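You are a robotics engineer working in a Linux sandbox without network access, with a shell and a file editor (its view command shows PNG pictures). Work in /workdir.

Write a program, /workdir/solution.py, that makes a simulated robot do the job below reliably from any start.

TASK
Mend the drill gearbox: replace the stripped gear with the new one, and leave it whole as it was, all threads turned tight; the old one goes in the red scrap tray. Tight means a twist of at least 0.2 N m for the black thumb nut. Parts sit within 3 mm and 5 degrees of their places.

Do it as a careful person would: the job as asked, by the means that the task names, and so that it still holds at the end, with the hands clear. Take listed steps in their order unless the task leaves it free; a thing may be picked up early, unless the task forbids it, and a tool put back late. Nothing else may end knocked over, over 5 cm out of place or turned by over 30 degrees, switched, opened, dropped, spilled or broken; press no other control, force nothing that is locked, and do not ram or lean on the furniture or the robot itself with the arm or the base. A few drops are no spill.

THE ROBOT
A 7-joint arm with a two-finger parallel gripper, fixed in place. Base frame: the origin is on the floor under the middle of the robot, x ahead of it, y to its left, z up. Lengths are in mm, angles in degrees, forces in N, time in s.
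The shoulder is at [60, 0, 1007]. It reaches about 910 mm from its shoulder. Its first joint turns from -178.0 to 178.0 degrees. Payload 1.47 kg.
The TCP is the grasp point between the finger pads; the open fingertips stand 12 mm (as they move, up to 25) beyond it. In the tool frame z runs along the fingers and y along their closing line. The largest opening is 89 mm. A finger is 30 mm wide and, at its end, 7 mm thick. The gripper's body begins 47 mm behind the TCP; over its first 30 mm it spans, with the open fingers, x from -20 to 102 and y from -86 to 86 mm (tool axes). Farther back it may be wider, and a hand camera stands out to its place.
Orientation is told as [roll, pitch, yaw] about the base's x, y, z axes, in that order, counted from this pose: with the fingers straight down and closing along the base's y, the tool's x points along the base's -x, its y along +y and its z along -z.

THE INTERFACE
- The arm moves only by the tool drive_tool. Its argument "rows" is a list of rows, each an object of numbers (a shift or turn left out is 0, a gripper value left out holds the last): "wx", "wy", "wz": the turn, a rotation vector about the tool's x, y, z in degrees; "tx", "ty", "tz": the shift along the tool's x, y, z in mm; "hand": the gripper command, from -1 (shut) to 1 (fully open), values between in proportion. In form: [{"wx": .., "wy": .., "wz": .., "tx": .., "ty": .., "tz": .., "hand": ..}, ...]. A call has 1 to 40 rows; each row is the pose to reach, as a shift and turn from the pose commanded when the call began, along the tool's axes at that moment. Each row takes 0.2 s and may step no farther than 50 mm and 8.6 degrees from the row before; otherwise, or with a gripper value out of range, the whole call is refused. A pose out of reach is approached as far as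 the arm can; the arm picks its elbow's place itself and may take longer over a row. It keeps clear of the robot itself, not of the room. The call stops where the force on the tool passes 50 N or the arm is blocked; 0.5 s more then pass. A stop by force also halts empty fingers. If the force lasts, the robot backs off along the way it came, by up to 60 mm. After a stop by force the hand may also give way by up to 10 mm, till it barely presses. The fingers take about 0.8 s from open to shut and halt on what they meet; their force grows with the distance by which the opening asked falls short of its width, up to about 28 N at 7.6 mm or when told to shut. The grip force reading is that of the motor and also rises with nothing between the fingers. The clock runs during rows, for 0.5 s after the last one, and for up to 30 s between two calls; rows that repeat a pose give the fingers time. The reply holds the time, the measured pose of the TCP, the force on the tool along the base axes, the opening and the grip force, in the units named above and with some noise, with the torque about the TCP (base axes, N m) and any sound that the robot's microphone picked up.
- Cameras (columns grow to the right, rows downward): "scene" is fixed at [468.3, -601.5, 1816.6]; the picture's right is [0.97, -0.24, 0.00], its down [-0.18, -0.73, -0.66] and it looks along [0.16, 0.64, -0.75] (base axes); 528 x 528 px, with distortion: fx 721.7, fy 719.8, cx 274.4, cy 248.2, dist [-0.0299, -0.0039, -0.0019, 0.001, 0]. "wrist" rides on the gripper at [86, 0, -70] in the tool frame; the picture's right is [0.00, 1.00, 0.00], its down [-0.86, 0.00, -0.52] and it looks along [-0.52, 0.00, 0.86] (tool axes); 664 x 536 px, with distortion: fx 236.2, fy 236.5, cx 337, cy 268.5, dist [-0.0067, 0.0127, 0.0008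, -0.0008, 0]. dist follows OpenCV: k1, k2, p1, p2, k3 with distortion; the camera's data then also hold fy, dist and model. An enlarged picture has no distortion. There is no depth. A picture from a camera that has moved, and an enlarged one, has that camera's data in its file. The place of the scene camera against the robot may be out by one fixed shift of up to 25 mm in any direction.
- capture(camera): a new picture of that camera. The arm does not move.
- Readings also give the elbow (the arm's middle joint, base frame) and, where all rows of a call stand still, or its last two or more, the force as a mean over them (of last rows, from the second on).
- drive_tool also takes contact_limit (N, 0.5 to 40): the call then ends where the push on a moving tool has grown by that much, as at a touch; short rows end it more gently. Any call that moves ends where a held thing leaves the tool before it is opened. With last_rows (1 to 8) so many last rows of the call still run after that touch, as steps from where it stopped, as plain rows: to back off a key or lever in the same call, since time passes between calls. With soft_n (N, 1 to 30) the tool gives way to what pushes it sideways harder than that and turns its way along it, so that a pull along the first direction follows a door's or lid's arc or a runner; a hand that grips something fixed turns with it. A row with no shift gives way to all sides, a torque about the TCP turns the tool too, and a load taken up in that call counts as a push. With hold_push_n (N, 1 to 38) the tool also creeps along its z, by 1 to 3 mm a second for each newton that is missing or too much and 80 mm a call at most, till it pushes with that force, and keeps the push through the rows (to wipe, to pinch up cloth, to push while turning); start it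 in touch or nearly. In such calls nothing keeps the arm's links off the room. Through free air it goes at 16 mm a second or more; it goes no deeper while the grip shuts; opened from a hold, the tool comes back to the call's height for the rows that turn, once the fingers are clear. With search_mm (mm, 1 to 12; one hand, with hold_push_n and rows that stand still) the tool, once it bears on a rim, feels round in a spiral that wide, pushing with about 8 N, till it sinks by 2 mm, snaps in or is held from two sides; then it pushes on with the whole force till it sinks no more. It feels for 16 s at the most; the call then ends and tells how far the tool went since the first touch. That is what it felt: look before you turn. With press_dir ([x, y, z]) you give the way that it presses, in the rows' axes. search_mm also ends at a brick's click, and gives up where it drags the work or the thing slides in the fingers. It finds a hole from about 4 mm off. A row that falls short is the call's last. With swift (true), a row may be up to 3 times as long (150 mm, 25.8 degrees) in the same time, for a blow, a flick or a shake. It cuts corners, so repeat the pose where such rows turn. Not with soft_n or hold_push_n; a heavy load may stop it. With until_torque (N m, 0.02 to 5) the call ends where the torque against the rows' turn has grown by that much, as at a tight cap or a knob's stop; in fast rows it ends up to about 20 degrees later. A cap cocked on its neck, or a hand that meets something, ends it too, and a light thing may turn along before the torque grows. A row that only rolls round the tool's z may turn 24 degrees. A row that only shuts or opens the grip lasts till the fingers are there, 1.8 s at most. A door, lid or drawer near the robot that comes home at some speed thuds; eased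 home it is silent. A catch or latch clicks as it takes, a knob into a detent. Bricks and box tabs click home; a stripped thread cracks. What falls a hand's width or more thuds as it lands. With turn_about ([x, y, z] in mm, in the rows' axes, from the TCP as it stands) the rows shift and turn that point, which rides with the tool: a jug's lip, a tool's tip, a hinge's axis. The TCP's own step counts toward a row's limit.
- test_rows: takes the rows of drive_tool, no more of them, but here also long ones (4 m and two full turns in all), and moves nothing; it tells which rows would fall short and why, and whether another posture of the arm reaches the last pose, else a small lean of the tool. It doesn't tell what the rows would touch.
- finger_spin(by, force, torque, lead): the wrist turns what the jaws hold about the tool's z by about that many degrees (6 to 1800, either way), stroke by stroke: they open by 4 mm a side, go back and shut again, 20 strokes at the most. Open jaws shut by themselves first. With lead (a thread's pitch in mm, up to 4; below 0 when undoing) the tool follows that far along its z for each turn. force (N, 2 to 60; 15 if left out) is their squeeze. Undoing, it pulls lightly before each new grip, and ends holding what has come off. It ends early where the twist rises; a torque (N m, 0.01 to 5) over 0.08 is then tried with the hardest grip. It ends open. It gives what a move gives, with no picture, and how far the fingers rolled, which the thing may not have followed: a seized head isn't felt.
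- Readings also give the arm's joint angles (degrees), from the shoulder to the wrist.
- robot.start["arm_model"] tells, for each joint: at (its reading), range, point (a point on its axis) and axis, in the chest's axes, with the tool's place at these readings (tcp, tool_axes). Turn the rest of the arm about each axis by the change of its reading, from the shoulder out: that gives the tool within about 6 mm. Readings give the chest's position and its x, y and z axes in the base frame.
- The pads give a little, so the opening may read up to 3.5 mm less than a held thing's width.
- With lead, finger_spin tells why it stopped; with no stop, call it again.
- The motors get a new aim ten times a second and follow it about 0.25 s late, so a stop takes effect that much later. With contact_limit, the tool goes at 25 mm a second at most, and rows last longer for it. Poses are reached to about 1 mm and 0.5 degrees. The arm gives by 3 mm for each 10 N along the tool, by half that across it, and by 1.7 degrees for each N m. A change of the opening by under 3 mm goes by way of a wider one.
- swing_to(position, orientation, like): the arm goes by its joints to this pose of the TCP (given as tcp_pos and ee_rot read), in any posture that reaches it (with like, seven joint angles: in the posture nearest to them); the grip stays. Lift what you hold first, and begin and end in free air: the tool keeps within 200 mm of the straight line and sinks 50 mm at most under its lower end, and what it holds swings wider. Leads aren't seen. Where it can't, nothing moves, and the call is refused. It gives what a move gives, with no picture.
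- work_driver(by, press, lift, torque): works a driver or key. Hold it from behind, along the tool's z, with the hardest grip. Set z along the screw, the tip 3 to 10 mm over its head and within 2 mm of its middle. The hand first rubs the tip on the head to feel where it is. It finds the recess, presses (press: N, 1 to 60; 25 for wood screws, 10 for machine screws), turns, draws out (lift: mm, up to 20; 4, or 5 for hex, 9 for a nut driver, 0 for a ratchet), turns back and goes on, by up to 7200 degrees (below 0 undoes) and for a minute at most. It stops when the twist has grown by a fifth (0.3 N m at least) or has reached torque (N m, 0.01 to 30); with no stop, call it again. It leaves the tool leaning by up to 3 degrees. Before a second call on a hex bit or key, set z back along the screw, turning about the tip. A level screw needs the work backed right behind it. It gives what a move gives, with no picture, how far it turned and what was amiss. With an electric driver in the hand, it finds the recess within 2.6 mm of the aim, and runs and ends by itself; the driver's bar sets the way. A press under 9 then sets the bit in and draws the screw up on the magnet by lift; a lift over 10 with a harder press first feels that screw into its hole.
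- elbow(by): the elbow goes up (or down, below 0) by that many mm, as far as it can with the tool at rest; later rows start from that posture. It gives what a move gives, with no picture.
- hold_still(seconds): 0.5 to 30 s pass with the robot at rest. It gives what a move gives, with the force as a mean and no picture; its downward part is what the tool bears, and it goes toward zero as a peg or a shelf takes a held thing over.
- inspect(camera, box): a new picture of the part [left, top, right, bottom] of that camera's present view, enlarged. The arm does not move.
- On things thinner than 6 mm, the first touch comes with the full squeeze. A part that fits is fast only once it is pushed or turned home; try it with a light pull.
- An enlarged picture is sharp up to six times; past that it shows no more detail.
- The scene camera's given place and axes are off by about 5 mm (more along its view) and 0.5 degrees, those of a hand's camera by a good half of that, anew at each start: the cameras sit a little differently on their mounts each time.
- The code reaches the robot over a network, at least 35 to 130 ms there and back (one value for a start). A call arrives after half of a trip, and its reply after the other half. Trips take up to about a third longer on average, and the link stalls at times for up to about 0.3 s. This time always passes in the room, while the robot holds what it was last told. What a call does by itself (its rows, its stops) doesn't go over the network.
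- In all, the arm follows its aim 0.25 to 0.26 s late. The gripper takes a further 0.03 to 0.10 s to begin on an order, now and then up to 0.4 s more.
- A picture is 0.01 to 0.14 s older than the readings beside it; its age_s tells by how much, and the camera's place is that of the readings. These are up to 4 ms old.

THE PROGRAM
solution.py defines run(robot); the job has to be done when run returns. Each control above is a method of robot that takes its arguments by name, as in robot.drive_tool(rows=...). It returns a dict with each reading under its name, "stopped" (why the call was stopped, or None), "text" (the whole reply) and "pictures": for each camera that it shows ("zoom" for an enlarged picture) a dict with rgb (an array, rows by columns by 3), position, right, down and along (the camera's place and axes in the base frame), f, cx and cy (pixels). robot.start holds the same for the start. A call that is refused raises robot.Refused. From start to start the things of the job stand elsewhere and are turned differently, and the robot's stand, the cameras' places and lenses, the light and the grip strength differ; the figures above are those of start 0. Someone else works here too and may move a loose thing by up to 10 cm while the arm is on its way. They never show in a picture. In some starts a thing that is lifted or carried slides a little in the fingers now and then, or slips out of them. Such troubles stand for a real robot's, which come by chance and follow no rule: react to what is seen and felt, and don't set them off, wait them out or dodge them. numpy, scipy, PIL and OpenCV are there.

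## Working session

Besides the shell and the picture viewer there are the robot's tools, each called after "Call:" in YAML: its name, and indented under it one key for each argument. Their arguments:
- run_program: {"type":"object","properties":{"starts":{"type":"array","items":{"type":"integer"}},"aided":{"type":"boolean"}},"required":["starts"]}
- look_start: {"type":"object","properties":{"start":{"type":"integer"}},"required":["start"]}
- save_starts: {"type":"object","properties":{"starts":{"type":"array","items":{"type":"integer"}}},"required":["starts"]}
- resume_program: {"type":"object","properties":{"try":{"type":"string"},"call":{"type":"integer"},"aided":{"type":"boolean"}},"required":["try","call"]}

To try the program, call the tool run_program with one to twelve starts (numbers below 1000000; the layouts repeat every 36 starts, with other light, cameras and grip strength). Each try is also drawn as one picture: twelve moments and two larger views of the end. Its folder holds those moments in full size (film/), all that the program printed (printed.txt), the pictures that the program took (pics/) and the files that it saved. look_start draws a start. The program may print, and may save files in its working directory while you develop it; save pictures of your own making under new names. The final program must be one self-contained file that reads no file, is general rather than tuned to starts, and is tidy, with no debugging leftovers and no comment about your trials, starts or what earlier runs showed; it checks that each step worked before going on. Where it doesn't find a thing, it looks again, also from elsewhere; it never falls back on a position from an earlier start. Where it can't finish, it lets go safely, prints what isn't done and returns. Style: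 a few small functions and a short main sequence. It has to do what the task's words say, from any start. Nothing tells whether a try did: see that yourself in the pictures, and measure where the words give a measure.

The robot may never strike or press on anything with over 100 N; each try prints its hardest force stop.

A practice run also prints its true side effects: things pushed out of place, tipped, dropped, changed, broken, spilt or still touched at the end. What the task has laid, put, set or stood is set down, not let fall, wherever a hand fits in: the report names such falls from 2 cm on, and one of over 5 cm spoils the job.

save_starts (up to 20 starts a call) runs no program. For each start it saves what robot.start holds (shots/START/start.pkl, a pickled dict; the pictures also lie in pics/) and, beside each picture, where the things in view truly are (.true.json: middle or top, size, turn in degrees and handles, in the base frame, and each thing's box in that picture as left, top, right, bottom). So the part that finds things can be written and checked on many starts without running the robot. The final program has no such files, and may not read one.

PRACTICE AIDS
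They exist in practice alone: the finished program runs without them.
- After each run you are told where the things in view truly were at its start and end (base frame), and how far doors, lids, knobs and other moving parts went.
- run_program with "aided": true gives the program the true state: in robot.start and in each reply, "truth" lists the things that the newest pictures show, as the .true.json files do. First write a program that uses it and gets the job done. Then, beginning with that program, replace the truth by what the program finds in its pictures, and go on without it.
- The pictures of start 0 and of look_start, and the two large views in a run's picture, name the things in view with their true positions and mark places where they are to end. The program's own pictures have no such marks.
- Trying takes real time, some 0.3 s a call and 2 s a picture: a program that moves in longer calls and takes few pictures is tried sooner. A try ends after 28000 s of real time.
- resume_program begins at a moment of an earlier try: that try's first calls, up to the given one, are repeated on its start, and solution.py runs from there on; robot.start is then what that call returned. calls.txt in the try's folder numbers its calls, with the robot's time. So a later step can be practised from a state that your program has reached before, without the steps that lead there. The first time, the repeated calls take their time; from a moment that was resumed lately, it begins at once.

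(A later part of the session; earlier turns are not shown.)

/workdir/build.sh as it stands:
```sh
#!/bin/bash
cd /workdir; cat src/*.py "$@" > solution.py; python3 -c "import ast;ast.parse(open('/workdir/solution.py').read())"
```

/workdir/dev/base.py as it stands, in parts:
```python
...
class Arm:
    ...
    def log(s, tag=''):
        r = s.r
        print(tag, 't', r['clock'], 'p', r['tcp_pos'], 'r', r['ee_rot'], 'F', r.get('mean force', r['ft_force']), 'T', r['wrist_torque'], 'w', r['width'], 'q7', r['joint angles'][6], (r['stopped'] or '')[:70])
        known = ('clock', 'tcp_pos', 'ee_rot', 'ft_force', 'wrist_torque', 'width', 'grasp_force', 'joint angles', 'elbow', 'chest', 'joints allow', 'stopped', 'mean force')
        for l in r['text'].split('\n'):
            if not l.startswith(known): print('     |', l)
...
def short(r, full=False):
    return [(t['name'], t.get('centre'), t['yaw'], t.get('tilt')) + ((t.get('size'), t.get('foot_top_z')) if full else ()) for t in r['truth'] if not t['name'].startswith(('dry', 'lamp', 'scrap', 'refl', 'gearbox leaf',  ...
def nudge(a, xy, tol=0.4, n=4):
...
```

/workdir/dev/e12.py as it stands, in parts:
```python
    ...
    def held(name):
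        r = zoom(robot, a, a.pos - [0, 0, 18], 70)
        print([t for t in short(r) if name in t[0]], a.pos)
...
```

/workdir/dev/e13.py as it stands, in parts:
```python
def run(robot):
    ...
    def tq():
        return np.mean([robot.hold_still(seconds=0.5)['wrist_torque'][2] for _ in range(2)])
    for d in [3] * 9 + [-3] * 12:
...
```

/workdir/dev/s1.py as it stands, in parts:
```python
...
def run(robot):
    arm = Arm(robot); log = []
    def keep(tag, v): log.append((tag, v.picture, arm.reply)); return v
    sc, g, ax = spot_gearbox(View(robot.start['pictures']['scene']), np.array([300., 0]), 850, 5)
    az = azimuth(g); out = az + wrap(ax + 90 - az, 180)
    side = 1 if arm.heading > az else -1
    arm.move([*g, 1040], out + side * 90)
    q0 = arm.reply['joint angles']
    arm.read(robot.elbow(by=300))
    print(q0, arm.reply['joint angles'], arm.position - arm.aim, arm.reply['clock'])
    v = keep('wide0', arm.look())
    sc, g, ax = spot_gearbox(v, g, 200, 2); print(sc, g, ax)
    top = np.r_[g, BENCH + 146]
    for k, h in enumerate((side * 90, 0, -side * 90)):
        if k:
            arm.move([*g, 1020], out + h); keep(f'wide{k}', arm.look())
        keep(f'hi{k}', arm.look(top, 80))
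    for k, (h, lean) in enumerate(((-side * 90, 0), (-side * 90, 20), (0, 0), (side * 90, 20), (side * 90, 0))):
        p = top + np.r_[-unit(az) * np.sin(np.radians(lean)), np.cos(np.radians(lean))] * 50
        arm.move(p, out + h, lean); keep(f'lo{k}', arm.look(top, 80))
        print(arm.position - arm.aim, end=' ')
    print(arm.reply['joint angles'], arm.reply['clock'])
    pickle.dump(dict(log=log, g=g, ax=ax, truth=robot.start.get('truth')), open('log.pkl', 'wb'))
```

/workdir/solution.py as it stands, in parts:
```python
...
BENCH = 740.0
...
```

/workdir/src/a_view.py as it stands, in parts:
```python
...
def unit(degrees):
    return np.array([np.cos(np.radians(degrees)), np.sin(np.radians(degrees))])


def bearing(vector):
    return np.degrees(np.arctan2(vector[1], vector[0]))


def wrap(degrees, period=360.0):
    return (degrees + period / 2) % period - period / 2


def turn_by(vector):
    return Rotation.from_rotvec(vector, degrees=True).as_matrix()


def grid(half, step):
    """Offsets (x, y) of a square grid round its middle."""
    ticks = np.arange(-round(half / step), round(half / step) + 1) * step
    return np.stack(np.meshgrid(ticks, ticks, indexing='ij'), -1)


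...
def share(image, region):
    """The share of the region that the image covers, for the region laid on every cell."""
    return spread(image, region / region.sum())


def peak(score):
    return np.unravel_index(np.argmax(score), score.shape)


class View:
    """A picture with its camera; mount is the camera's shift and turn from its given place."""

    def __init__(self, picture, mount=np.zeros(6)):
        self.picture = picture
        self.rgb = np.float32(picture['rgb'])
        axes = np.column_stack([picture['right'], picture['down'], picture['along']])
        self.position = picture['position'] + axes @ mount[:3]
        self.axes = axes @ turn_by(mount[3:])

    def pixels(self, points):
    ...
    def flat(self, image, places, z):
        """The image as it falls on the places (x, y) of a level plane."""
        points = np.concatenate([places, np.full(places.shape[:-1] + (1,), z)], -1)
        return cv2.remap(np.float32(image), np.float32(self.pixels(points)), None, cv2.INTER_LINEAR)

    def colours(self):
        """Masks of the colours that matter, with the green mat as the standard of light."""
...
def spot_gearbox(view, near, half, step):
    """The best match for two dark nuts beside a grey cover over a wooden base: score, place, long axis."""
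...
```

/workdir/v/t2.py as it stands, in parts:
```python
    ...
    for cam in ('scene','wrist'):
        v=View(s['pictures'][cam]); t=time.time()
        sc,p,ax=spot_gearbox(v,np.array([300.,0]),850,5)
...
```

```bash
cd /workdir && cat > src/b_arm.py <<'E'


SHOULDER = np.array([60.0, 0.0, 1007.0])
UP = np.array([0.0, 0.0, 1.0])
CAMERA = dict(position=[86, 0, -70], right=[0, 1, 0], down=[-0.856, 0, -0.517], along=[-0.517, 0, 0.856])


class Stuck(Exception):
    """The job can't go on."""


class Dropped(Exception):
    """The held part is no longer between the fingers."""


def azimuth(place):
    return bearing((place[..., :2] - SHOULDER[:2]).T)


def least_lean(position):
    """How far the tool has to lean toward the robot for the arm to reach the position."""
    out, up = np.linalg.norm(position[:2] - SHOULDER[:2]), position[2] - SHOULDER[2]
    for lean in range(45):
        c, s = unit(lean)
        if np.hypot(out * c + up * s - 76, out * s - up * c - 246.7) < 644:
            break
    return lean


def tool_axes(position, heading, lean=0):
    """The tool's axes with its camera toward the heading and its top leaning toward the robot."""
    level = turn_by([0, 0, heading]) @ np.diag([1.0, -1.0, -1.0])
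    return turn_by(np.r_[unit(azimuth(position) - 90) * lean, 0]) @ level


def hand(opening):
    return float(np.clip(2 * opening / 89 - 1, -1, 1))


class Arm:
    """Moves in base coordinates. It keeps the commanded pose (aim, axes) beside the measured one."""

    def __init__(self, robot):
        self.robot, self.mount = robot, np.zeros(6)
        self.read(robot.hold_still(seconds=0.5))
        self.accept()

    def read(self, reply):
        self.reply, self.position, self.width = reply, np.array(reply['tcp_pos']), reply['width']
        self.measured = Rotation.from_euler('xyz', reply['ee_rot'], degrees=True).as_matrix() @ np.diag([-1, 1, -1])
        return reply['stopped']

    def accept(self):
        """Take the measured pose for the commanded one."""
        self.aim, self.axes = self.position, self.measured
        self.heading = self.measured_heading()
        self.lean = np.degrees(np.arcsin(self.axes[:2, 2] @ unit(azimuth(self.aim))))

    def measured_heading(self):
        by_joint = azimuth(self.position) - self.reply['joint angles'][6]
        return by_joint + wrap(bearing(self.measured[:, 1]) + 90 - by_joint)

    def command(self, pose):
        self.aim, self.heading, self.lean = pose[:3], pose[3], pose[4]
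        self.axes = tool_axes(self.aim, self.heading, self.lean)

    def row(self, pose):
        turn = Rotation.from_matrix(self.axes.T @ tool_axes(pose[:3], *pose[3:])).as_rotvec(degrees=True)
        values = np.r_[self.axes.T @ (pose[:3] - self.aim), turn]
        return dict(zip(('tx', 'ty', 'tz', 'wx', 'wy', 'wz'), map(float, values)))

    def move(self, position, heading=None, lean=0, step=40, **options):
        """Go in a straight line, leaning more where the reach needs it. Returns why it stopped, or None."""
        position = np.array(position, float)
        start = np.r_[self.aim, self.heading, self.lean]
        end = np.r_[position, self.heading if heading is None else heading, max(lean, least_lean(position))]
        way = end - start
        count = int(max(np.linalg.norm(way[:3]) / step, np.hypot(way[3], way[4] * 1.5) / 7.5)) + 1
        for leg in np.array_split(np.linspace(start, end, count + 1)[1:], -(-count // 22)):
            stopped = self.read(self.robot.drive_tool(rows=[self.row(pose) for pose in leg], **options))
            if not stopped:
                self.command(leg[-1])
            elif "row's line" in stopped:
                self.command(start + way * ((self.position - start[:3]) @ way[:3] / (way[:3] @ way[:3] + 1e-9)))
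                return stopped
            else:
                self.accept()
                return stopped

    def align(self, position, heading=None, lean=0, step=40):
        """Go to a pose in free air and take out what friction leaves of an error."""
        heading = self.heading if heading is None else heading
        self.move(position, heading, lean, step)
        for _ in range(5):
            miss = self.position - self.aim
            twist = Rotation.from_matrix(self.measured @ self.axes.T).as_rotvec(degrees=True)
            if np.linalg.norm(miss * [1, 1, 0.3]) < 0.35 and np.linalg.norm(twist) < 0.3:
                break
            self.aim, self.axes = self.aim + 0.6 * miss, turn_by(0.6 * twist) @ self.axes
            self.move(position, heading, lean)

    def roll(self, heading, rise=0.0, opening=None, **options):
        """Set the fingers if asked, then roll quickly about the tool's axis to the heading."""
        turn, rows = heading - self.heading, [] if opening is None else [dict(hand=hand(opening))]
        for part in np.linspace(0, 1, int(abs(turn) / 24.01) + 2)[1:]:
            rows.append(dict(wz=float(-turn * part), tz=float(-rise * part)))
        stopped = self.read(self.robot.drive_tool(rows=rows, **options))
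        part = np.clip((self.measured_heading() - self.heading) / (turn + 1e-9), 0, 1) if stopped else 1
        self.command(np.r_[self.aim + UP * rise * part, self.heading + turn * part, self.lean])
        return stopped

    def fingers(self, opening):
        self.read(self.robot.drive_tool(rows=[dict(hand=hand(opening))]))

    def face(self, place):
        """Swing to a high pose toward the place, elbow up and wrist in the middle of its range."""
        heading = azimuth(place)
        position = np.r_[SHOULDER[:2] + 450 * unit(heading), BENCH + 350]
        self.read(self.robot.swing_to(position=position.tolist(), orientation=[0, 0, float(wrap(heading - 180))],
                                      like=[float(heading), 0, 0, 90, 0, 90, 0]))
        self.command(np.r_[position, heading, 0])

    def look(self, point=None, radius=None):
        """A picture from the hand; enlarged to the given radius round a point, if there is one."""
        if point is None:
            return View(self.robot.capture(camera='wrist')['pictures']['wrist'], self.mount)
        lens = self.robot.start['pictures']['wrist']
        camera = {key: self.measured @ value for key, value in CAMERA.items()}
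        camera['position'] += self.position
        middle = View(dict(lens, **camera), self.mount).pixels(point)
        height, width = lens['rgb'].shape[:2]
        half = max(lens['f'] * radius / ((point - camera['position']) @ camera['along']), height / 12)
        half = np.minimum([half * width / height, half], [width / 2, height / 2])
        middle = np.clip(middle, half, [width, height] - half)
        box = [int(edge) for edge in np.r_[middle - half, middle + half]]
        return View(self.robot.inspect(camera='wrist', box=box)['pictures']['zoom'], self.mount)
E
cat > src/c_bench.py <<'E'


@dataclass(eq=False)
class Part:
    """Sizes in mm. A part's place is the middle of its top face."""
    name: str
    rings: tuple            # radii of the circles on the top face
    radius: float
    height: float
    width: float            # between the fingers
    opening: float          # of the fingers on their way to it
    grip: float             # height of the TCP over the top face
    entry: float            # height over its seat at which it meets the shaft or stud
    seat: np.ndarray = None
    place: np.ndarray = None
    heading: float = 0.0
    held: np.ndarray = None  # its place in the tool's axes


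def thumb_nut():
    return Part('thumb nut', (3.25, 12.5), 13, 15, 25.5, 36, 11.5, 14)


def gear(name):
    return Part(name, (4.25, 9), 25.5, 28, 17.7, 30, 9.5, 45)


COVER_RINGS = (4, 7)
TRAVEL = 205.0
CELL = 3.0


def slab(x0, x1, y0, y1, z):
    x, y = np.meshgrid(np.linspace(x0, x1, int((x1 - x0) / 12) + 2), np.linspace(y0, y1, int((y1 - y0) / 12) + 2))
    return np.column_stack([x.ravel(), y.ravel(), np.full(x.size, z)])


def hand_outline(opening):
    """Points on the underside of the fingers, the gripper's body and its camera, in the tool's axes."""
    gap = opening / 2
    fingers = [(gap + 7, 24 if opening < 60 else 12), (gap + 12, 8), (gap + 22, -14), (gap + 36, -32), (gap * 0.74 + 56, -45)]
    return np.vstack([slab(-15, 15, -y, y, z) for y, z in fingers] + [
        slab(-38, 38, -54, 54, -47), slab(-58, -38, -19, 19, -83), slab(-58, -38, -19, 19, -122),
        slab(76, 112, -22, 22, -63), slab(76, 112, -22, 22, -103), slab(-55, 55, -55, 55, -160)])


class Bench:
    """The gearbox's place, and a map round it. u points away from the robot, v along the gearbox to the left."""

    def __init__(self, middle, axis, z=BENCH):
        self.middle, self.z = middle, z
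        self.out = azimuth(middle) + wrap(axis + 90 - azimuth(middle), 180)
        self.frame = np.array([unit(self.out), unit(self.out + 90)])
        self.uv = grid(450, CELL)
        self.cells = middle + self.uv @ self.frame
        self.views, self.parts, self.closed = [], [], True

    def at(self, u, v, height):
        return np.r_[self.middle + np.array([u, v]) @ self.frame, self.z + height]

    def seen(self, colour, height=0):
        """Where any of the overview pictures shows the colour."""
        return np.any([view.flat(view.colours()[colour], self.cells, self.z + height) > 0.5 for view in self.views], 0)

    def chart(self, views):
        """Map the free mat, and the instruction sheet that leans back from the mat's far edge."""
        self.views = views
        self.mat = cv2.morphologyEx(np.uint8(self.seen('mat')), cv2.MORPH_OPEN, np.ones((3, 3))) > 0
        u, v = self.uv[:, 0, 0], self.uv[0, :, 1]
        edge = np.column_stack([np.where(self.mat, u[:, None], 0).max(0), v])[np.abs(v) < 170]
        _, angle, foot = max(((np.abs(edge @ unit(angle) - foot) < 4).sum(), angle, foot)
                             for angle in range(-30, 31) for foot in edge @ unit(angle))
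        self.sheet = 2 * (self.uv @ unit(angle) - foot + 5)

    def heights(self, target=None, radius=0):
        """How high things stand on each cell, leaving out what is within the radius of the target."""
        heights = np.where(self.mat, 0.0, 60.0)
        for part in self.parts:
            if part.place is not None:
                heights[self.footprint(part)] = part.place[2] - self.z
        if target is not None:
            heights[np.linalg.norm(self.cells - target[:2], axis=-1) < radius] = 0
        u, v = np.abs(np.moveaxis(self.uv, -1, 0))
        for half_u, half_v, height in (42, 97, 15), (36, 88, 90), (36, 50, 128 * self.closed), (14, 75, 146):
            heights = np.maximum(heights, height * ((u < half_u) & (v < half_v)))
        return np.maximum(heights, self.sheet)

    def footprint(self, part):
        offsets, half_width = self.cells - part.place[:2], min(part.radius, 35)
        along = np.maximum(np.abs(offsets @ unit(part.heading)) - part.radius + half_width, 0)
        return np.hypot(along, offsets @ unit(part.heading + 90)) < half_width

    def best_pose(self, positions, outline, turns, lean, heights, costs=0):
        """Of the tool positions and the turns from their azimuth, the pair with the most room: room, position, heading."""
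        gaps = np.array([cv2.distanceTransform(np.uint8(heights <= max(level - 5, 0)), cv2.DIST_L2, 5) * CELL
                         for level in range(0, 400, 10)])
        facing, rooms = azimuth(positions), []
        for turn in turns:
            points = outline @ tool_axes(SHOULDER + [1, 0, 0], turn, lean).T
            level = ((positions[:, 2:] + points[:, 2] - self.z) // 10).astype(int).clip(0, len(gaps) - 1)
            uv = ((positions[:, :2] - self.middle) @ [1, 1j])[:, None] + np.outer([1, 1j] @ unit(facing), points[:, :2] @ [1, 1j])
            uv = uv / ([1, 1j] @ unit(self.out)) / CELL + (len(self.uv) // 2) * (1 + 1j)
            i, j = (np.rint(index).astype(int).clip(0, len(self.uv) - 1) for index in (uv.real, uv.imag))
            rooms.append(gaps[level, i, j].min(1))
        rooms = np.array(rooms)
        k, n = peak(np.minimum(rooms, 24) + 0.01 * np.minimum(rooms, 60) - costs - 0.002 * np.abs(turns)[:, None])
        return rooms[k, n], positions[n], facing[n] + turns[k]


def gearbox_marks(middle, axis, z):
    """The ring on the cover and the two nuts: places and radii."""
    nuts = [(np.r_[middle + side * unit(axis), z + NUT_TOP], thumb_nut().rings) for side in (STUD, -STUD)]
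    return [(np.r_[middle, z + COVER_TOP], COVER_RINGS)] + nuts


def calibrate(pictures, bench):
    """Fit the camera's mount and the gearbox's place to close pictures: the mount and the bench, or None."""
    fit = np.r_[np.zeros(6), bench.middle, bench.out + 90, bench.z]
    for reach in (12, 2):
        sightings = []
        for view in (View(picture, fit[:6]) for picture in pictures):
            for k, (place, rings) in enumerate(gearbox_marks(fit[6:8], *fit[8:])):
                found, score = find_rings(view, place, rings, reach)
                if score > 0.5:
                    scale = (found - view.position) @ view.axes[:, 2] / view.picture['f']
                    sightings.append((view.picture, k, view.pixels(found), scale))
        if len(sightings) < 1.8 * len(pictures):
            return None

        def misses(fit):
            marks = gearbox_marks(fit[6:8], *fit[8:])
            return np.concatenate([(View(picture, fit[:6]).pixels(marks[k][0]) - pixel) * scale
                                   for picture, k, pixel, scale in sightings] + [fit[:3] * 0.01, fit[3:6] * 0.1])
        fit = least_squares(misses, fit, loss='soft_l1', f_scale=0.15).x
    if np.median(np.abs(misses(fit))) < 0.3:
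        return fit[:6], Bench(fit[6:8], *fit[8:])
E
cat > src/d_job.py <<'E'


TURNS = np.arange(-135, 136, 15)
STROKE = 120.0


class Job:
    def __init__(self, robot):
        self.robot, self.arm, self.bench = robot, Arm(robot), None

    # Looking

    def guesses(self):
        """Places where the gearbox may be: from the fixed camera, then from the hand as it sweeps the room."""
        anywhere = np.array([300.0, 0.0]), 850, 5
        yield spot_gearbox(View(self.robot.start['pictures']['scene']), *anywhere)
        for direction in (0, 35, -35, 70, -70):
            self.arm.face(SHOULDER[:2] + unit(direction))
            yield spot_gearbox(View(self.robot.capture(camera='scene')['pictures']['scene']), *anywhere)
            self.arm.move(self.arm.aim, direction + 60, 15)
            yield spot_gearbox(self.arm.look(), *anywhere)

    def find_gearbox(self):
        arm = self.arm
        arm.fingers(89)
        for score, middle, axis in self.guesses():
            if score < 0.3:
                continue
            arm.face(middle)
            arm.move(np.r_[middle, BENCH + 310])
            score, middle, axis = spot_gearbox(arm.look(), middle, 150, 3)
            if score < 0.3:
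                continue
            self.bench, views, close = Bench(middle, axis), [], []
            ring = self.bench.at(0, 0, COVER_TOP)
            for view in self.overviews():
                views.append(view.picture)
                close.append(arm.look(ring, 85).picture)
            for v, turn, lean in (STUD, 90, 0), (STUD, 45, 20), (-STUD, -45, 20), (-STUD, -90, 0):
                back = np.r_[-unit(azimuth(middle)), 0] * lean
                arm.move(self.bench.at(0, v, TRAVEL - 8) + back, self.side_heading(turn), lean)
                close.append(arm.look(self.bench.at(0, v / 3, COVER_TOP), 70).picture)
            fitted = calibrate(close, self.bench)
            if fitted:
                arm.mount, self.bench = fitted
                self.bench.chart([View(picture, arm.mount) for picture in views])
                return
            arm.move(np.r_[middle, BENCH + 310])
        raise Stuck('the gearbox was not found')

    def side_heading(self, turn):
        facing = azimuth(self.bench.middle)
        return np.clip(self.bench.out + turn, facing - 135, facing + 135)

    def overviews(self):
        for side in (-1, 0, 1):
            self.arm.move(self.bench.at(0, 30 * side, 285), self.side_heading(90 * side))
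            yield self.arm.look()

    def survey(self):
        """Map the bench afresh."""
        self.rise()
        self.bench.chart(list(self.overviews()))

    def see(self, part, guess, reach):
        """The part's place near the guess, from an enlarged picture, or None."""
        place, score = find_rings(self.arm.look(guess, part.rings[1] + reach + 5), guess, part.rings, reach)
        return place if score > 0.5 else None

    def blobs(self, part):
        """Places on the mat where something of the part's size and colour lies, likeliest first."""
        bench, size = self.bench, min(part.radius, 35)
        radii = np.hypot(*grid(size + 15, CELL).T)
        colour = bench.seen('warm' if part.radius == 25.5 else 'plain', part.height / 3)
        u, v = np.abs(np.moveaxis(bench.uv, -1, 0))
        loose = ~bench.mat & ((u > 42) | (v > 97)) & (bench.sheet < 0)
        score = (share(loose, radii < size - 3) ** 3 * np.minimum(share(colour, radii < size) / 0.5, 1)
                 * share(bench.mat, (radii > size + 3) & (radii < size + 12)))
        for other in bench.parts:
            if other is not part and other.place is not None:
                score[bench.footprint(other)] = 0
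        for _ in range(3):
            if score.max() > 0.25:
                place = bench.cells[peak(score)]
                score[np.linalg.norm(bench.cells - place, axis=-1) < size + 10] = 0
                yield np.r_[place, bench.z + part.height]

    def find_tray(self, views):
        bench = self.bench
        red = np.any([view.flat(view.colours()['red'], bench.cells, bench.z + 12) > 0.5 for view in views], 0)
        red = cv2.morphologyEx(np.uint8(red), cv2.MORPH_CLOSE, np.ones((7, 7))) * (bench.sheet < 0)
        for outline in cv2.findContours(red, cv2.RETR_EXTERNAL, cv2.CHAIN_APPROX_SIMPLE)[0]:
            (j, i), sides, _ = cv2.minAreaRect(outline)
            if 85 < min(sides) * CELL and max(sides) * CELL < 150:
                return bench.cells[round(i), round(j)]

    # Moving

    def rise(self):
        arm = self.arm
        if arm.aim[2] < self.bench.z + TRAVEL - 1:
            arm.move(np.r_[arm.aim[:2], self.bench.z + TRAVEL], lean=arm.lean, step=25)

    def travel(self, position, heading, lean=0):
        """Go to travelling height over the position."""
        self.rise()
        self.arm.move(np.r_[position[:2], self.bench.z + TRAVEL], heading, lean)

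    def check_grip(self, part):
        if abs(self.arm.width - part.width) > 4:
            part.place = None
            raise Dropped

    def grip(self, part, position, heading, lean=0):
        """Come down on the part from just above and shut the fingers on it."""
        arm = self.arm
        arm.align(position + UP * (part.grip > 0 and 18 or 35), heading, lean)
        if arm.move(position, lean=lean, step=5, contact_limit=6):
            return False
        arm.fingers(0)
        part.held = arm.measured.T @ (part.place - arm.position) * [1, 0, 1]
        if abs(arm.width - part.width) < 3:
            part.place = None
            return True
        arm.fingers(part.opening)
        return False

    def lower(self, part, place, heading, lean=0):
        """Carry the part to the place, set it down by touch and let go. False if something is in the way."""
        arm = self.arm
        position = place - tool_axes(place, heading, lean) @ part.held
        self.travel(position, heading, lean)
        self.check_grip(part)
        arm.move(position + UP * 60, lean=lean)
        arm.move(position - UP * 12, lean=lean, step=5, contact_limit=4)
        self.check_grip(part)
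        if arm.position[2] > position[2] + 12:
            return False
        arm.fingers(part.opening)
        part.place, part.heading, part.held = place, heading, None
        return True

    def park(self, part, turn=None, lean=0):
        """Set the held part down on a free piece of the mat."""
        bench = self.bench
        foot, half_width = part.held[2] + part.height, min(part.radius, 35)
        outline = np.vstack([hand_outline(part.opening), slab(-part.radius, part.radius, -half_width, half_width, foot)])
        for _ in range(3):
            spots = bench.cells[::3, ::3][bench.mat[::3, ::3]]
            spots = spots[np.abs(np.linalg.norm(spots - SHOULDER[:2], axis=1) - 520) < 170]
            positions = np.column_stack([spots, np.full(len(spots), bench.z + foot)])
            costs = 0.04 * np.linalg.norm(spots - self.arm.aim[:2], axis=1)
            _, position, heading = bench.best_pose(positions, outline, TURNS if turn is None else np.array([turn]),
                                                   lean, bench.heights(), costs)
            if self.lower(part, np.r_[position[:2], bench.z + part.height], heading, lean):
                return
            self.survey()
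        raise Stuck(f'there is no room for the {part.name}')

    def approach(self, part, place):
        """The position, heading and lean in which the hand best takes the part at that place."""
        position = place + UP * part.grip
        lean = least_lean(position)
        c, s = unit(lean)
        position = position + np.r_[-12 * s * unit(azimuth(place)), 24 * (c - 1) + 15 * s]
        turns = TURNS[np.abs(TURNS) <= (15 if lean else 180)]
        if part.rings == COVER_RINGS:
            turns = np.array([wrap(part.heading - azimuth(place))])
        heights = self.bench.heights(place, part.radius + 5)
        return *self.bench.best_pose(position[None], hand_outline(part.opening), turns, lean, heights), lean

    def pick(self, part, guess):
        """Take the part from the mat, if it lies near the guess."""
        arm = self.arm
        room, position, heading, lean = self.approach(part, guess)
        self.travel(position, heading, lean)
        arm.fingers(part.opening)
        place = self.see(part, guess, 12)
        if place is None or room < 4:
            return False
        arm.move(position + place - guess + UP * 50, lean=lean)
        part.place = self.see(part, place, 4)
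        if part.place is None or not self.grip(part, position + part.place - guess, heading, lean):
            return False
        if lean:
            self.park(part, heading - azimuth(position), lean)
            return self.pick(part, part.place)
        return True

    def fetch(self, part):
        if part.place is not None and self.pick(part, part.place):
            return
        for _ in range(3):
            part.place = None
            self.survey()
            if any(self.pick(part, guess) for guess in self.blobs(part)):
                return
        raise Stuck(f'the {part.name} was not found')

    # The steps of the job

    def take_out(self, part):
        arm = self.arm
        self.travel(part.seat, self.along())
        arm.fingers(part.opening)
        part.place = part.seat
        if not self.grip(part, part.seat + UP * part.grip, self.along()):
            raise Stuck(f'the {part.name} could not be gripped')
        arm.move(arm.aim + UP * (part.entry + 3), step=8)
        self.check_grip(part)

    def along(self):
        return self.bench.out + (90 if self.bench.out < azimuth(self.bench.middle) else -90)

    def unscrew(self, nut):
        arm, facing = self.arm, azimuth(nut.seat)
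        self.travel(nut.seat, facing - STROKE)
        arm.fingers(nut.opening)
        nut.place = nut.seat
        if not self.grip(nut, nut.seat + UP * nut.grip, facing - STROKE):
            raise Stuck('a thumb nut could not be gripped')
        for stroke in range(18):
            arm.roll(facing + STROKE, 2 * STROKE / 360 * (stroke < 9), opening=0)
            if stroke >= 8:
                position = arm.aim
                if not arm.move(position + UP * 12, step=3, contact_limit=5):
                    return self.check_grip(nut)
                arm.move(position)
            arm.roll(facing - STROKE, opening=nut.opening)
        raise Stuck('a thumb nut does not come off')

    def scrap(self, part):
        bench = self.bench
        tray = self.find_tray(bench.views)
        place = np.r_[tray, bench.z + 4 + part.height]
        position = place - UP * part.held[2] * -1
        lean = least_lean(position)
        _, _, heading = bench.best_pose(position[None], hand_outline(part.opening), TURNS, lean, bench.heights(place, 85))
        self.lower(part, place, heading, lean)

    def insert(self, part, heading, rest=0.0):
        """Bring the held part down its shaft or studs, till it is no more than rest over its seat."""
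        arm = self.arm
        self.travel(part.seat, heading)
        axes = tool_axes(part.seat, heading)
        arm.move(part.seat - axes @ part.held + UP * (part.entry + 8))
        self.check_grip(part)
        place = self.see(part, arm.position + arm.measured @ part.held, 4)
        if place is not None:
            part.held = arm.measured.T @ (place - arm.position)
        position = part.seat - axes @ part.held
        for attempt in range(8):
            shift = np.r_[unit(heading + 150 * attempt), 0] * (attempt > 1)
            arm.align(position + shift + UP * (part.entry + 2), heading, step=10)
            for wiggle in (0, 8, -8, 16, -16):
                before = arm.position[2]
                arm.move(position + shift + UP * (rest - 2), step=4, contact_limit=8)
                self.check_grip(part)
                gap = arm.position[2] - position[2]
                if gap < rest + 1.5:
                    return
                if gap > part.entry - 5 and arm.position[2] > before - 1:
                    break
                if wiggle and part.rings != COVER_RINGS:
                    arm.move(arm.aim + UP * 2, heading + wiggle)
        raise Stuck(f'the {part.name} does not go in')

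    def release(self, part):
        self.arm.fingers(part.opening)
        part.place, part.held = part.seat, None

    def tighten(self, nut):
        arm, facing = self.arm, azimuth(nut.seat)
        lowest = nut.seat[2] + nut.grip
        arm.move(np.r_[arm.aim[:2], arm.position[2]])
        for _ in range(14):
            if arm.roll(facing - STROKE, -min(2 * STROKE / 360, arm.aim[2] - lowest), opening=0, until_torque=0.22):
                break
            arm.roll(facing + STROKE, opening=nut.opening)
        arm.roll(facing, opening=nut.opening)
        for torque in (0.3, 0.25, 0.22):
            stopped = arm.read(self.robot.finger_spin(by=90, torque=torque, force=28, lead=1))
            arm.accept()
            if stopped and 'torque' in stopped:
                return self.release(nut)
        raise Stuck('a thumb nut does not get tight')


def run(robot):
    job = Job(robot)
    job.find_gearbox()
    bench, arm = job.bench, job.arm
    nuts, old, new = [thumb_nut(), thumb_nut()], gear('stripped gear'), gear('new gear')
    cover = Part('cover', COVER_RINGS, 72, 56, 70, 89, -20, 36, bench.at(0, 0, COVER_TOP))
    bush = Part('bush', (4.3, 9.6), 9.6, 13, 18.9, 30, 13.5, 17)
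    double = Part('double gear', (3.25, 8), 19.5, 38, 14.8, 28, 9.5, 46)
    bench.parts = [*nuts, cover, bush, double, old, new]
    new.place = next(job.blobs(new))
    for nut, side in zip(nuts, (-STUD, STUD)):
        nut.seat = bench.at(0, side, NUT_TOP)
        job.unscrew(nut)
        job.park(nut)
    job.take_out(cover)
    job.park(cover)
    bench.closed = False
    job.travel(cover.seat, job.along())
    bush.seat = job.see(bush, bench.at(0, 16.5, 119), 4)
    double.seat = job.see(double, bench.at(0, -18, 116), 4)
    old.seat = new.seat = bush.seat - UP * bush.height
    for part in (bush, double):
        job.take_out(part)
        job.park(part)
    job.take_out(old)
    job.scrap(old)
    for part in (new, double, bush, cover):
        job.fetch(part)
        job.insert(part, job.along())
        job.release(part)
    bench.closed = True
    for nut in nuts:
        job.fetch(nut)
        job.insert(nut, azimuth(nut.seat) + STROKE, 6)
        job.tighten(nut)
    job.rise()
    arm.move(bench.at(-120, 0, 300))
E
cat > dev/dbg.py <<'E'


# ---- practice only ----
import pickle as _pickle, functools as _ft, traceback as _tb
np.set_printoptions(precision=2, suppress=True, linewidth=250)
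_LOG = open('log.txt', 'w'); _CALLS = []; _depth = [0]; _last = {}
def _say(*a): print('  ' * _depth[0] + ' '.join(str(x) for x in a), file=_LOG, flush=True)
def _fmt(x):
    if isinstance(x, Part): return x.name
    if isinstance(x, (float, np.floating)): return f'{x:.2f}'
    if isinstance(x, np.ndarray): return str(x) if x.size < 9 else f'<{x.shape}>'
    if isinstance(x, (tuple, list)): return '(' + ', '.join(_fmt(y) for y in x[:6]) + ')'
    if isinstance(x, (View, Job, Arm, Bench, dict)): return '.'
    return str(x)[:60]
def _trace(f, name):
    @_ft.wraps(f)
    def g(*a, **k):
        _say('>', name, _fmt(a), k or ''); _depth[0] += 1
        try:
            r = f(*a, **k)
        except Exception as e:
            _depth[0] -= 1; _say('!', name, repr(e)); raise
        _depth[0] -= 1
        if r is not None: _say('<', name, _fmt(r))
        return r
    return g
def _brief(f, name):
    @_ft.wraps(f)
    def g(*a, **k):
        r = f(*a, **k); _say('=', name, _fmt(a), '->', _fmt(r)); return r
    return g
for _n, _f in list(vars(Job).items()):
    if callable(_f) and _n not in ('__init__', 'along', 'side_heading', 'rise', 'check_grip', 'guesses', 'overviews', 'blobs', 'travel'): setattr(Job, _n, _trace(_f, _n))
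_fr = find_rings; _frb = _brief(find_rings, 'rings'); _cal = calibrate
def calibrate(*a):
    global find_rings
    find_rings = _fr; r = _cal(*a); find_rings = _frb
    _say('= calibrate', r and (r[0], r[1].middle, r[1].out, r[1].z)); return r
find_rings = _frb; spot_gearbox = _brief(spot_gearbox, 'spot'); Bench.best_pose = _brief(Bench.best_pose, 'best_pose')
Arm.align = _trace(Arm.align, 'align')
class _Proxy:
    def __init__(s, robot): s._r = robot; s.start = robot.start; s.Refused = robot.Refused
    def __getattr__(s, name):
        def call(**k):
            r = getattr(s._r, name)(**k); n = len(_CALLS) + 1
            _CALLS.append((name, k, {a: ({c: {x: y for x, y in p.items() if x != 'rgb'} for c, p in b.items()} if a == 'pictures' else b) for a, b in r.items()}))
            if 'tcp_pos' in r:
                _last.update(r); rows = k.get('rows', [])
                _say(f'#{n} {name[:5]}', len(rows), {a: b for a, b in k.items() if a not in ('rows', 'like')} or '', 't', r['clock'], 'p', r['tcp_pos'], 'r', r['ee_rot'], 'F', r['ft_force'], 'Tz', r['wrist_torque'][2], 'w', r['width'], 'q', [round(q) for q in r['joint angles'][2::4]],
                     (r['stopped'] or '')[:75], *[l[:140] for l in r['text'].split('\n') if l.startswith(('out of', 'sound', 'heard', 'strokes', 'fingers rolled')) or 'thud' in l or 'click' in l or 'crack' in l])
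            else:
                _say(f'#{n} {name}', [(t['name'][:12], t.get('centre'), t['yaw'], t.get('tilt')) for t in r.get('truth', []) if name == 'inspect' and not t['name'].startswith(('dry', 'lamp', 'scrap', 'refl', 'gearbox leaf', 'blue', 'red'))])
            return r
        return call
_run = run
def run(robot):
    try: _run(_Proxy(robot))
    except Exception as e:
        _say(_tb.format_exc()); print('EXC', repr(e), 'call', len(_CALLS))
    _pickle.dump(_CALLS, open('calls.pkl', 'wb'))
E
./build.sh dev/dbg.py
```

```text
(no output)
```

Call:
run_program:
  starts: [0,1,2,6]
  aided: true

```text
start 0: the program ran to its end; ended at 663 s after 391 calls; force stops 0; side effects: none; picture: runs/023_start0/film.png
truly, at the start (base frame, mm): new gear middle [606.0, 314.0, 754.0], turned -102.0 degrees; gearbox cover middle [715.0, 180.0, 858.0], turned -90.0 degrees; black thumb nut middle [715.0, 241.0, 875.0], turned -90.0 degrees; black thumb nut middle [715.0, 119.0, 875.0], turned -90.0 degrees; scrap top [615.0, 0.0, 744.0], turned -87.0 degrees; red scrap tray middle [615.0, 0.0, 752.0], turned -87.0 degrees
truly, at the end (base frame, mm): gearbox cover middle [715.0, 180.0, 858.0], turned -90.0 degrees; black thumb nut middle [715.0, 241.0, 875.0], turned -169.0 degrees; black thumb nut middle [715.0, 119.0, 875.0], turned 89.0 degrees; stripped gear middle [615.0, -4.0, 758.0], turned -166.0 degrees; scrap top [615.0, 0.0, 744.0], turned -87.0 degrees; red scrap tray middle [615.0, 0.0, 752.0], turned -87.0 degrees; gearbox leaflet middle [943.0, 119.0, 873.0], turned -73.0 degrees; dry cell middle [640.0, -160.0, 765.0], turned -65.0 degrees

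start 1: the program ran to its end; ended at 677 s after 405 calls; force stops 0; side effects: none; picture: runs/023_start1/film.png
truly, at the start (base frame, mm): new gear middle [854.0, 97.0, 754.0], turned -167.0 degrees; gearbox cover middle [715.0, 130.0, 858.0], turned -90.0 degrees; black thumb nut middle [715.0, 191.0, 875.0], turned -90.0 degrees; black thumb nut middle [715.0, 69.0, 875.0], turned -90.0 degrees; scrap top [615.0, -50.0, 744.0], turned -87.0 degrees; red scrap tray middle [615.0, -50.0, 752.0], turned -87.0 degrees; dry cell middle [640.0, -210.0, 765.0], turned -65.0 degrees
truly, at the end (base frame, mm): gearbox cover middle [716.0, 129.0, 858.0], turned -90.0 degrees; black thumb nut middle [715.0, 191.0, 875.0], turned -112.0 degrees; black thumb nut middle [715.0, 69.0, 875.0], turned 99.0 degrees; stripped gear middle [614.0, -53.0, 758.0], turned -171.0 degrees; scrap top [616.0, -50.0, 744.0], turned -87.0 degrees; red scrap tray middle [616.0, -50.0, 752.0], turned -87.0 degrees; dry cell middle [640.0, -210.0, 765.0], turned -65.0 degrees

start 2: the program ran to its end; ended at 372 s after 216 calls; force stops 0; side effects: none; picture: runs/023_start2/film.png
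truly, at the start (base frame, mm): new gear middle [670.0, 58.0, 754.0], turned -96.0 degrees; gearbox cover middle [665.0, 230.0, 858.0], turned -90.0 degrees; black thumb nut middle [665.0, 291.0, 875.0], turned -90.0 degrees; black thumb nut middle [665.0, 169.0, 875.0], turned -90.0 degrees; scrap top [565.0, 50.0, 744.0], turned -87.0 degrees; red scrap tray middle [565.0, 50.0, 752.0], turned -87.0 degrees; dry cell middle [590.0, -110.0, 765.0], turned -65.0 degrees; lamp head middle [575.0, -200.0, 758.0], turned 90.0 degrees; dry cell middle [680.0, -105.0, 765.0], turned -90.0 degrees; reflector middle [545.0, -290.0, 748.0], turned 90.0 degrees
truly, at the end (base frame, mm): new gear middle [670.0, 58.0, 754.0], turned -96.0 degrees; double gear middle [731.0, 6.0, 759.0], turned 135.0 degrees; nylon bush middle [540.0, 258.0, 746.0], turned -122.0 degrees; gearbox cover middle [557.0, 374.0, 768.0], turned -98.0 degrees; black thumb nut middle [631.0, 383.0, 747.0], turned -138.0 degrees; black thumb nut middle [549.0, 186.0, 747.0], turned 170.0 degrees; stripped gear middle [565.0, 43.0, 758.0], turned -160.0 degrees; scrap top [565.0, 50.0, 744.0], turned -87.0 degrees; red scrap tray middle [565.0, 50.0, 752.0], turned -87.0 degrees; dry cell middle [590.0, -110.0, 765.0], turned -65.0 degrees; dry cell middle [680.0, -105.0, 765.0], turned -90.0 degrees; gearbox leaflet middle [858.0, 173.0, 873.0], turned -79.0 degrees; lamp head middle [575.0, -200.0, 758.0], turned 90.0 degrees; lamp handle middle [730.0, -190.0, 794.0], turned -78.0 degrees; reflector middle [545.0, -290.0, 748.0], turned 90.0 degrees
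EXC Stuck('the new gear was not found') call 216

start 6: the program ran to its end; ended at 660 s after 371 calls; force stops 0; side effects: none; picture: runs/023_start6/film.png
truly, at the start (base frame, mm): new gear middle [496.0, 461.0, 754.0], turned 122.0 degrees; gearbox cover middle [415.0, 530.0, 858.0], turned -90.0 degrees; black thumb nut middle [415.0, 591.0, 875.0], turned -90.0 degrees; black thumb nut middle [415.0, 469.0, 875.0], turned -90.0 degrees; scrap top [418.0, 296.0, 744.0], turned -152.0 degrees; lamp handle middle [480.0, 110.0, 794.0], turned -78.0 degrees; dry cell middle [430.0, 195.0, 765.0], turned -90.0 degrees; dry cell middle [340.0, 190.0, 765.0], turned -65.0 degrees; lamp head middle [325.0, 100.0, 758.0], turned 90.0 degrees; red scrap tray middle [418.0, 296.0, 752.0], turned -152.0 degrees; reflector middle [295.0, 10.0, 748.0], turned 90.0 degrees
truly, at the end (base frame, mm): gearbox cover middle [416.0, 529.0, 858.0], turned -90.0 degrees; black thumb nut middle [415.0, 591.0, 875.0], turned 127.0 degrees; black thumb nut middle [415.0, 469.0, 875.0], turned -151.0 degrees; stripped gear middle [418.0, 290.0, 758.0], turned -141.0 degrees; scrap top [418.0, 296.0, 744.0], turned -152.0 degrees; red scrap tray middle [418.0, 296.0, 752.0], turned -152.0 degrees; gearbox leaflet middle [666.0, 553.0, 873.0], turned -89.0 degrees; dry cell middle [340.0, 190.0, 765.0], turned -65.0 degrees
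```

```bash
ls /workdir/runs | tail -4
```

```text
023_start0
023_start1
023_start2
023_start6
```

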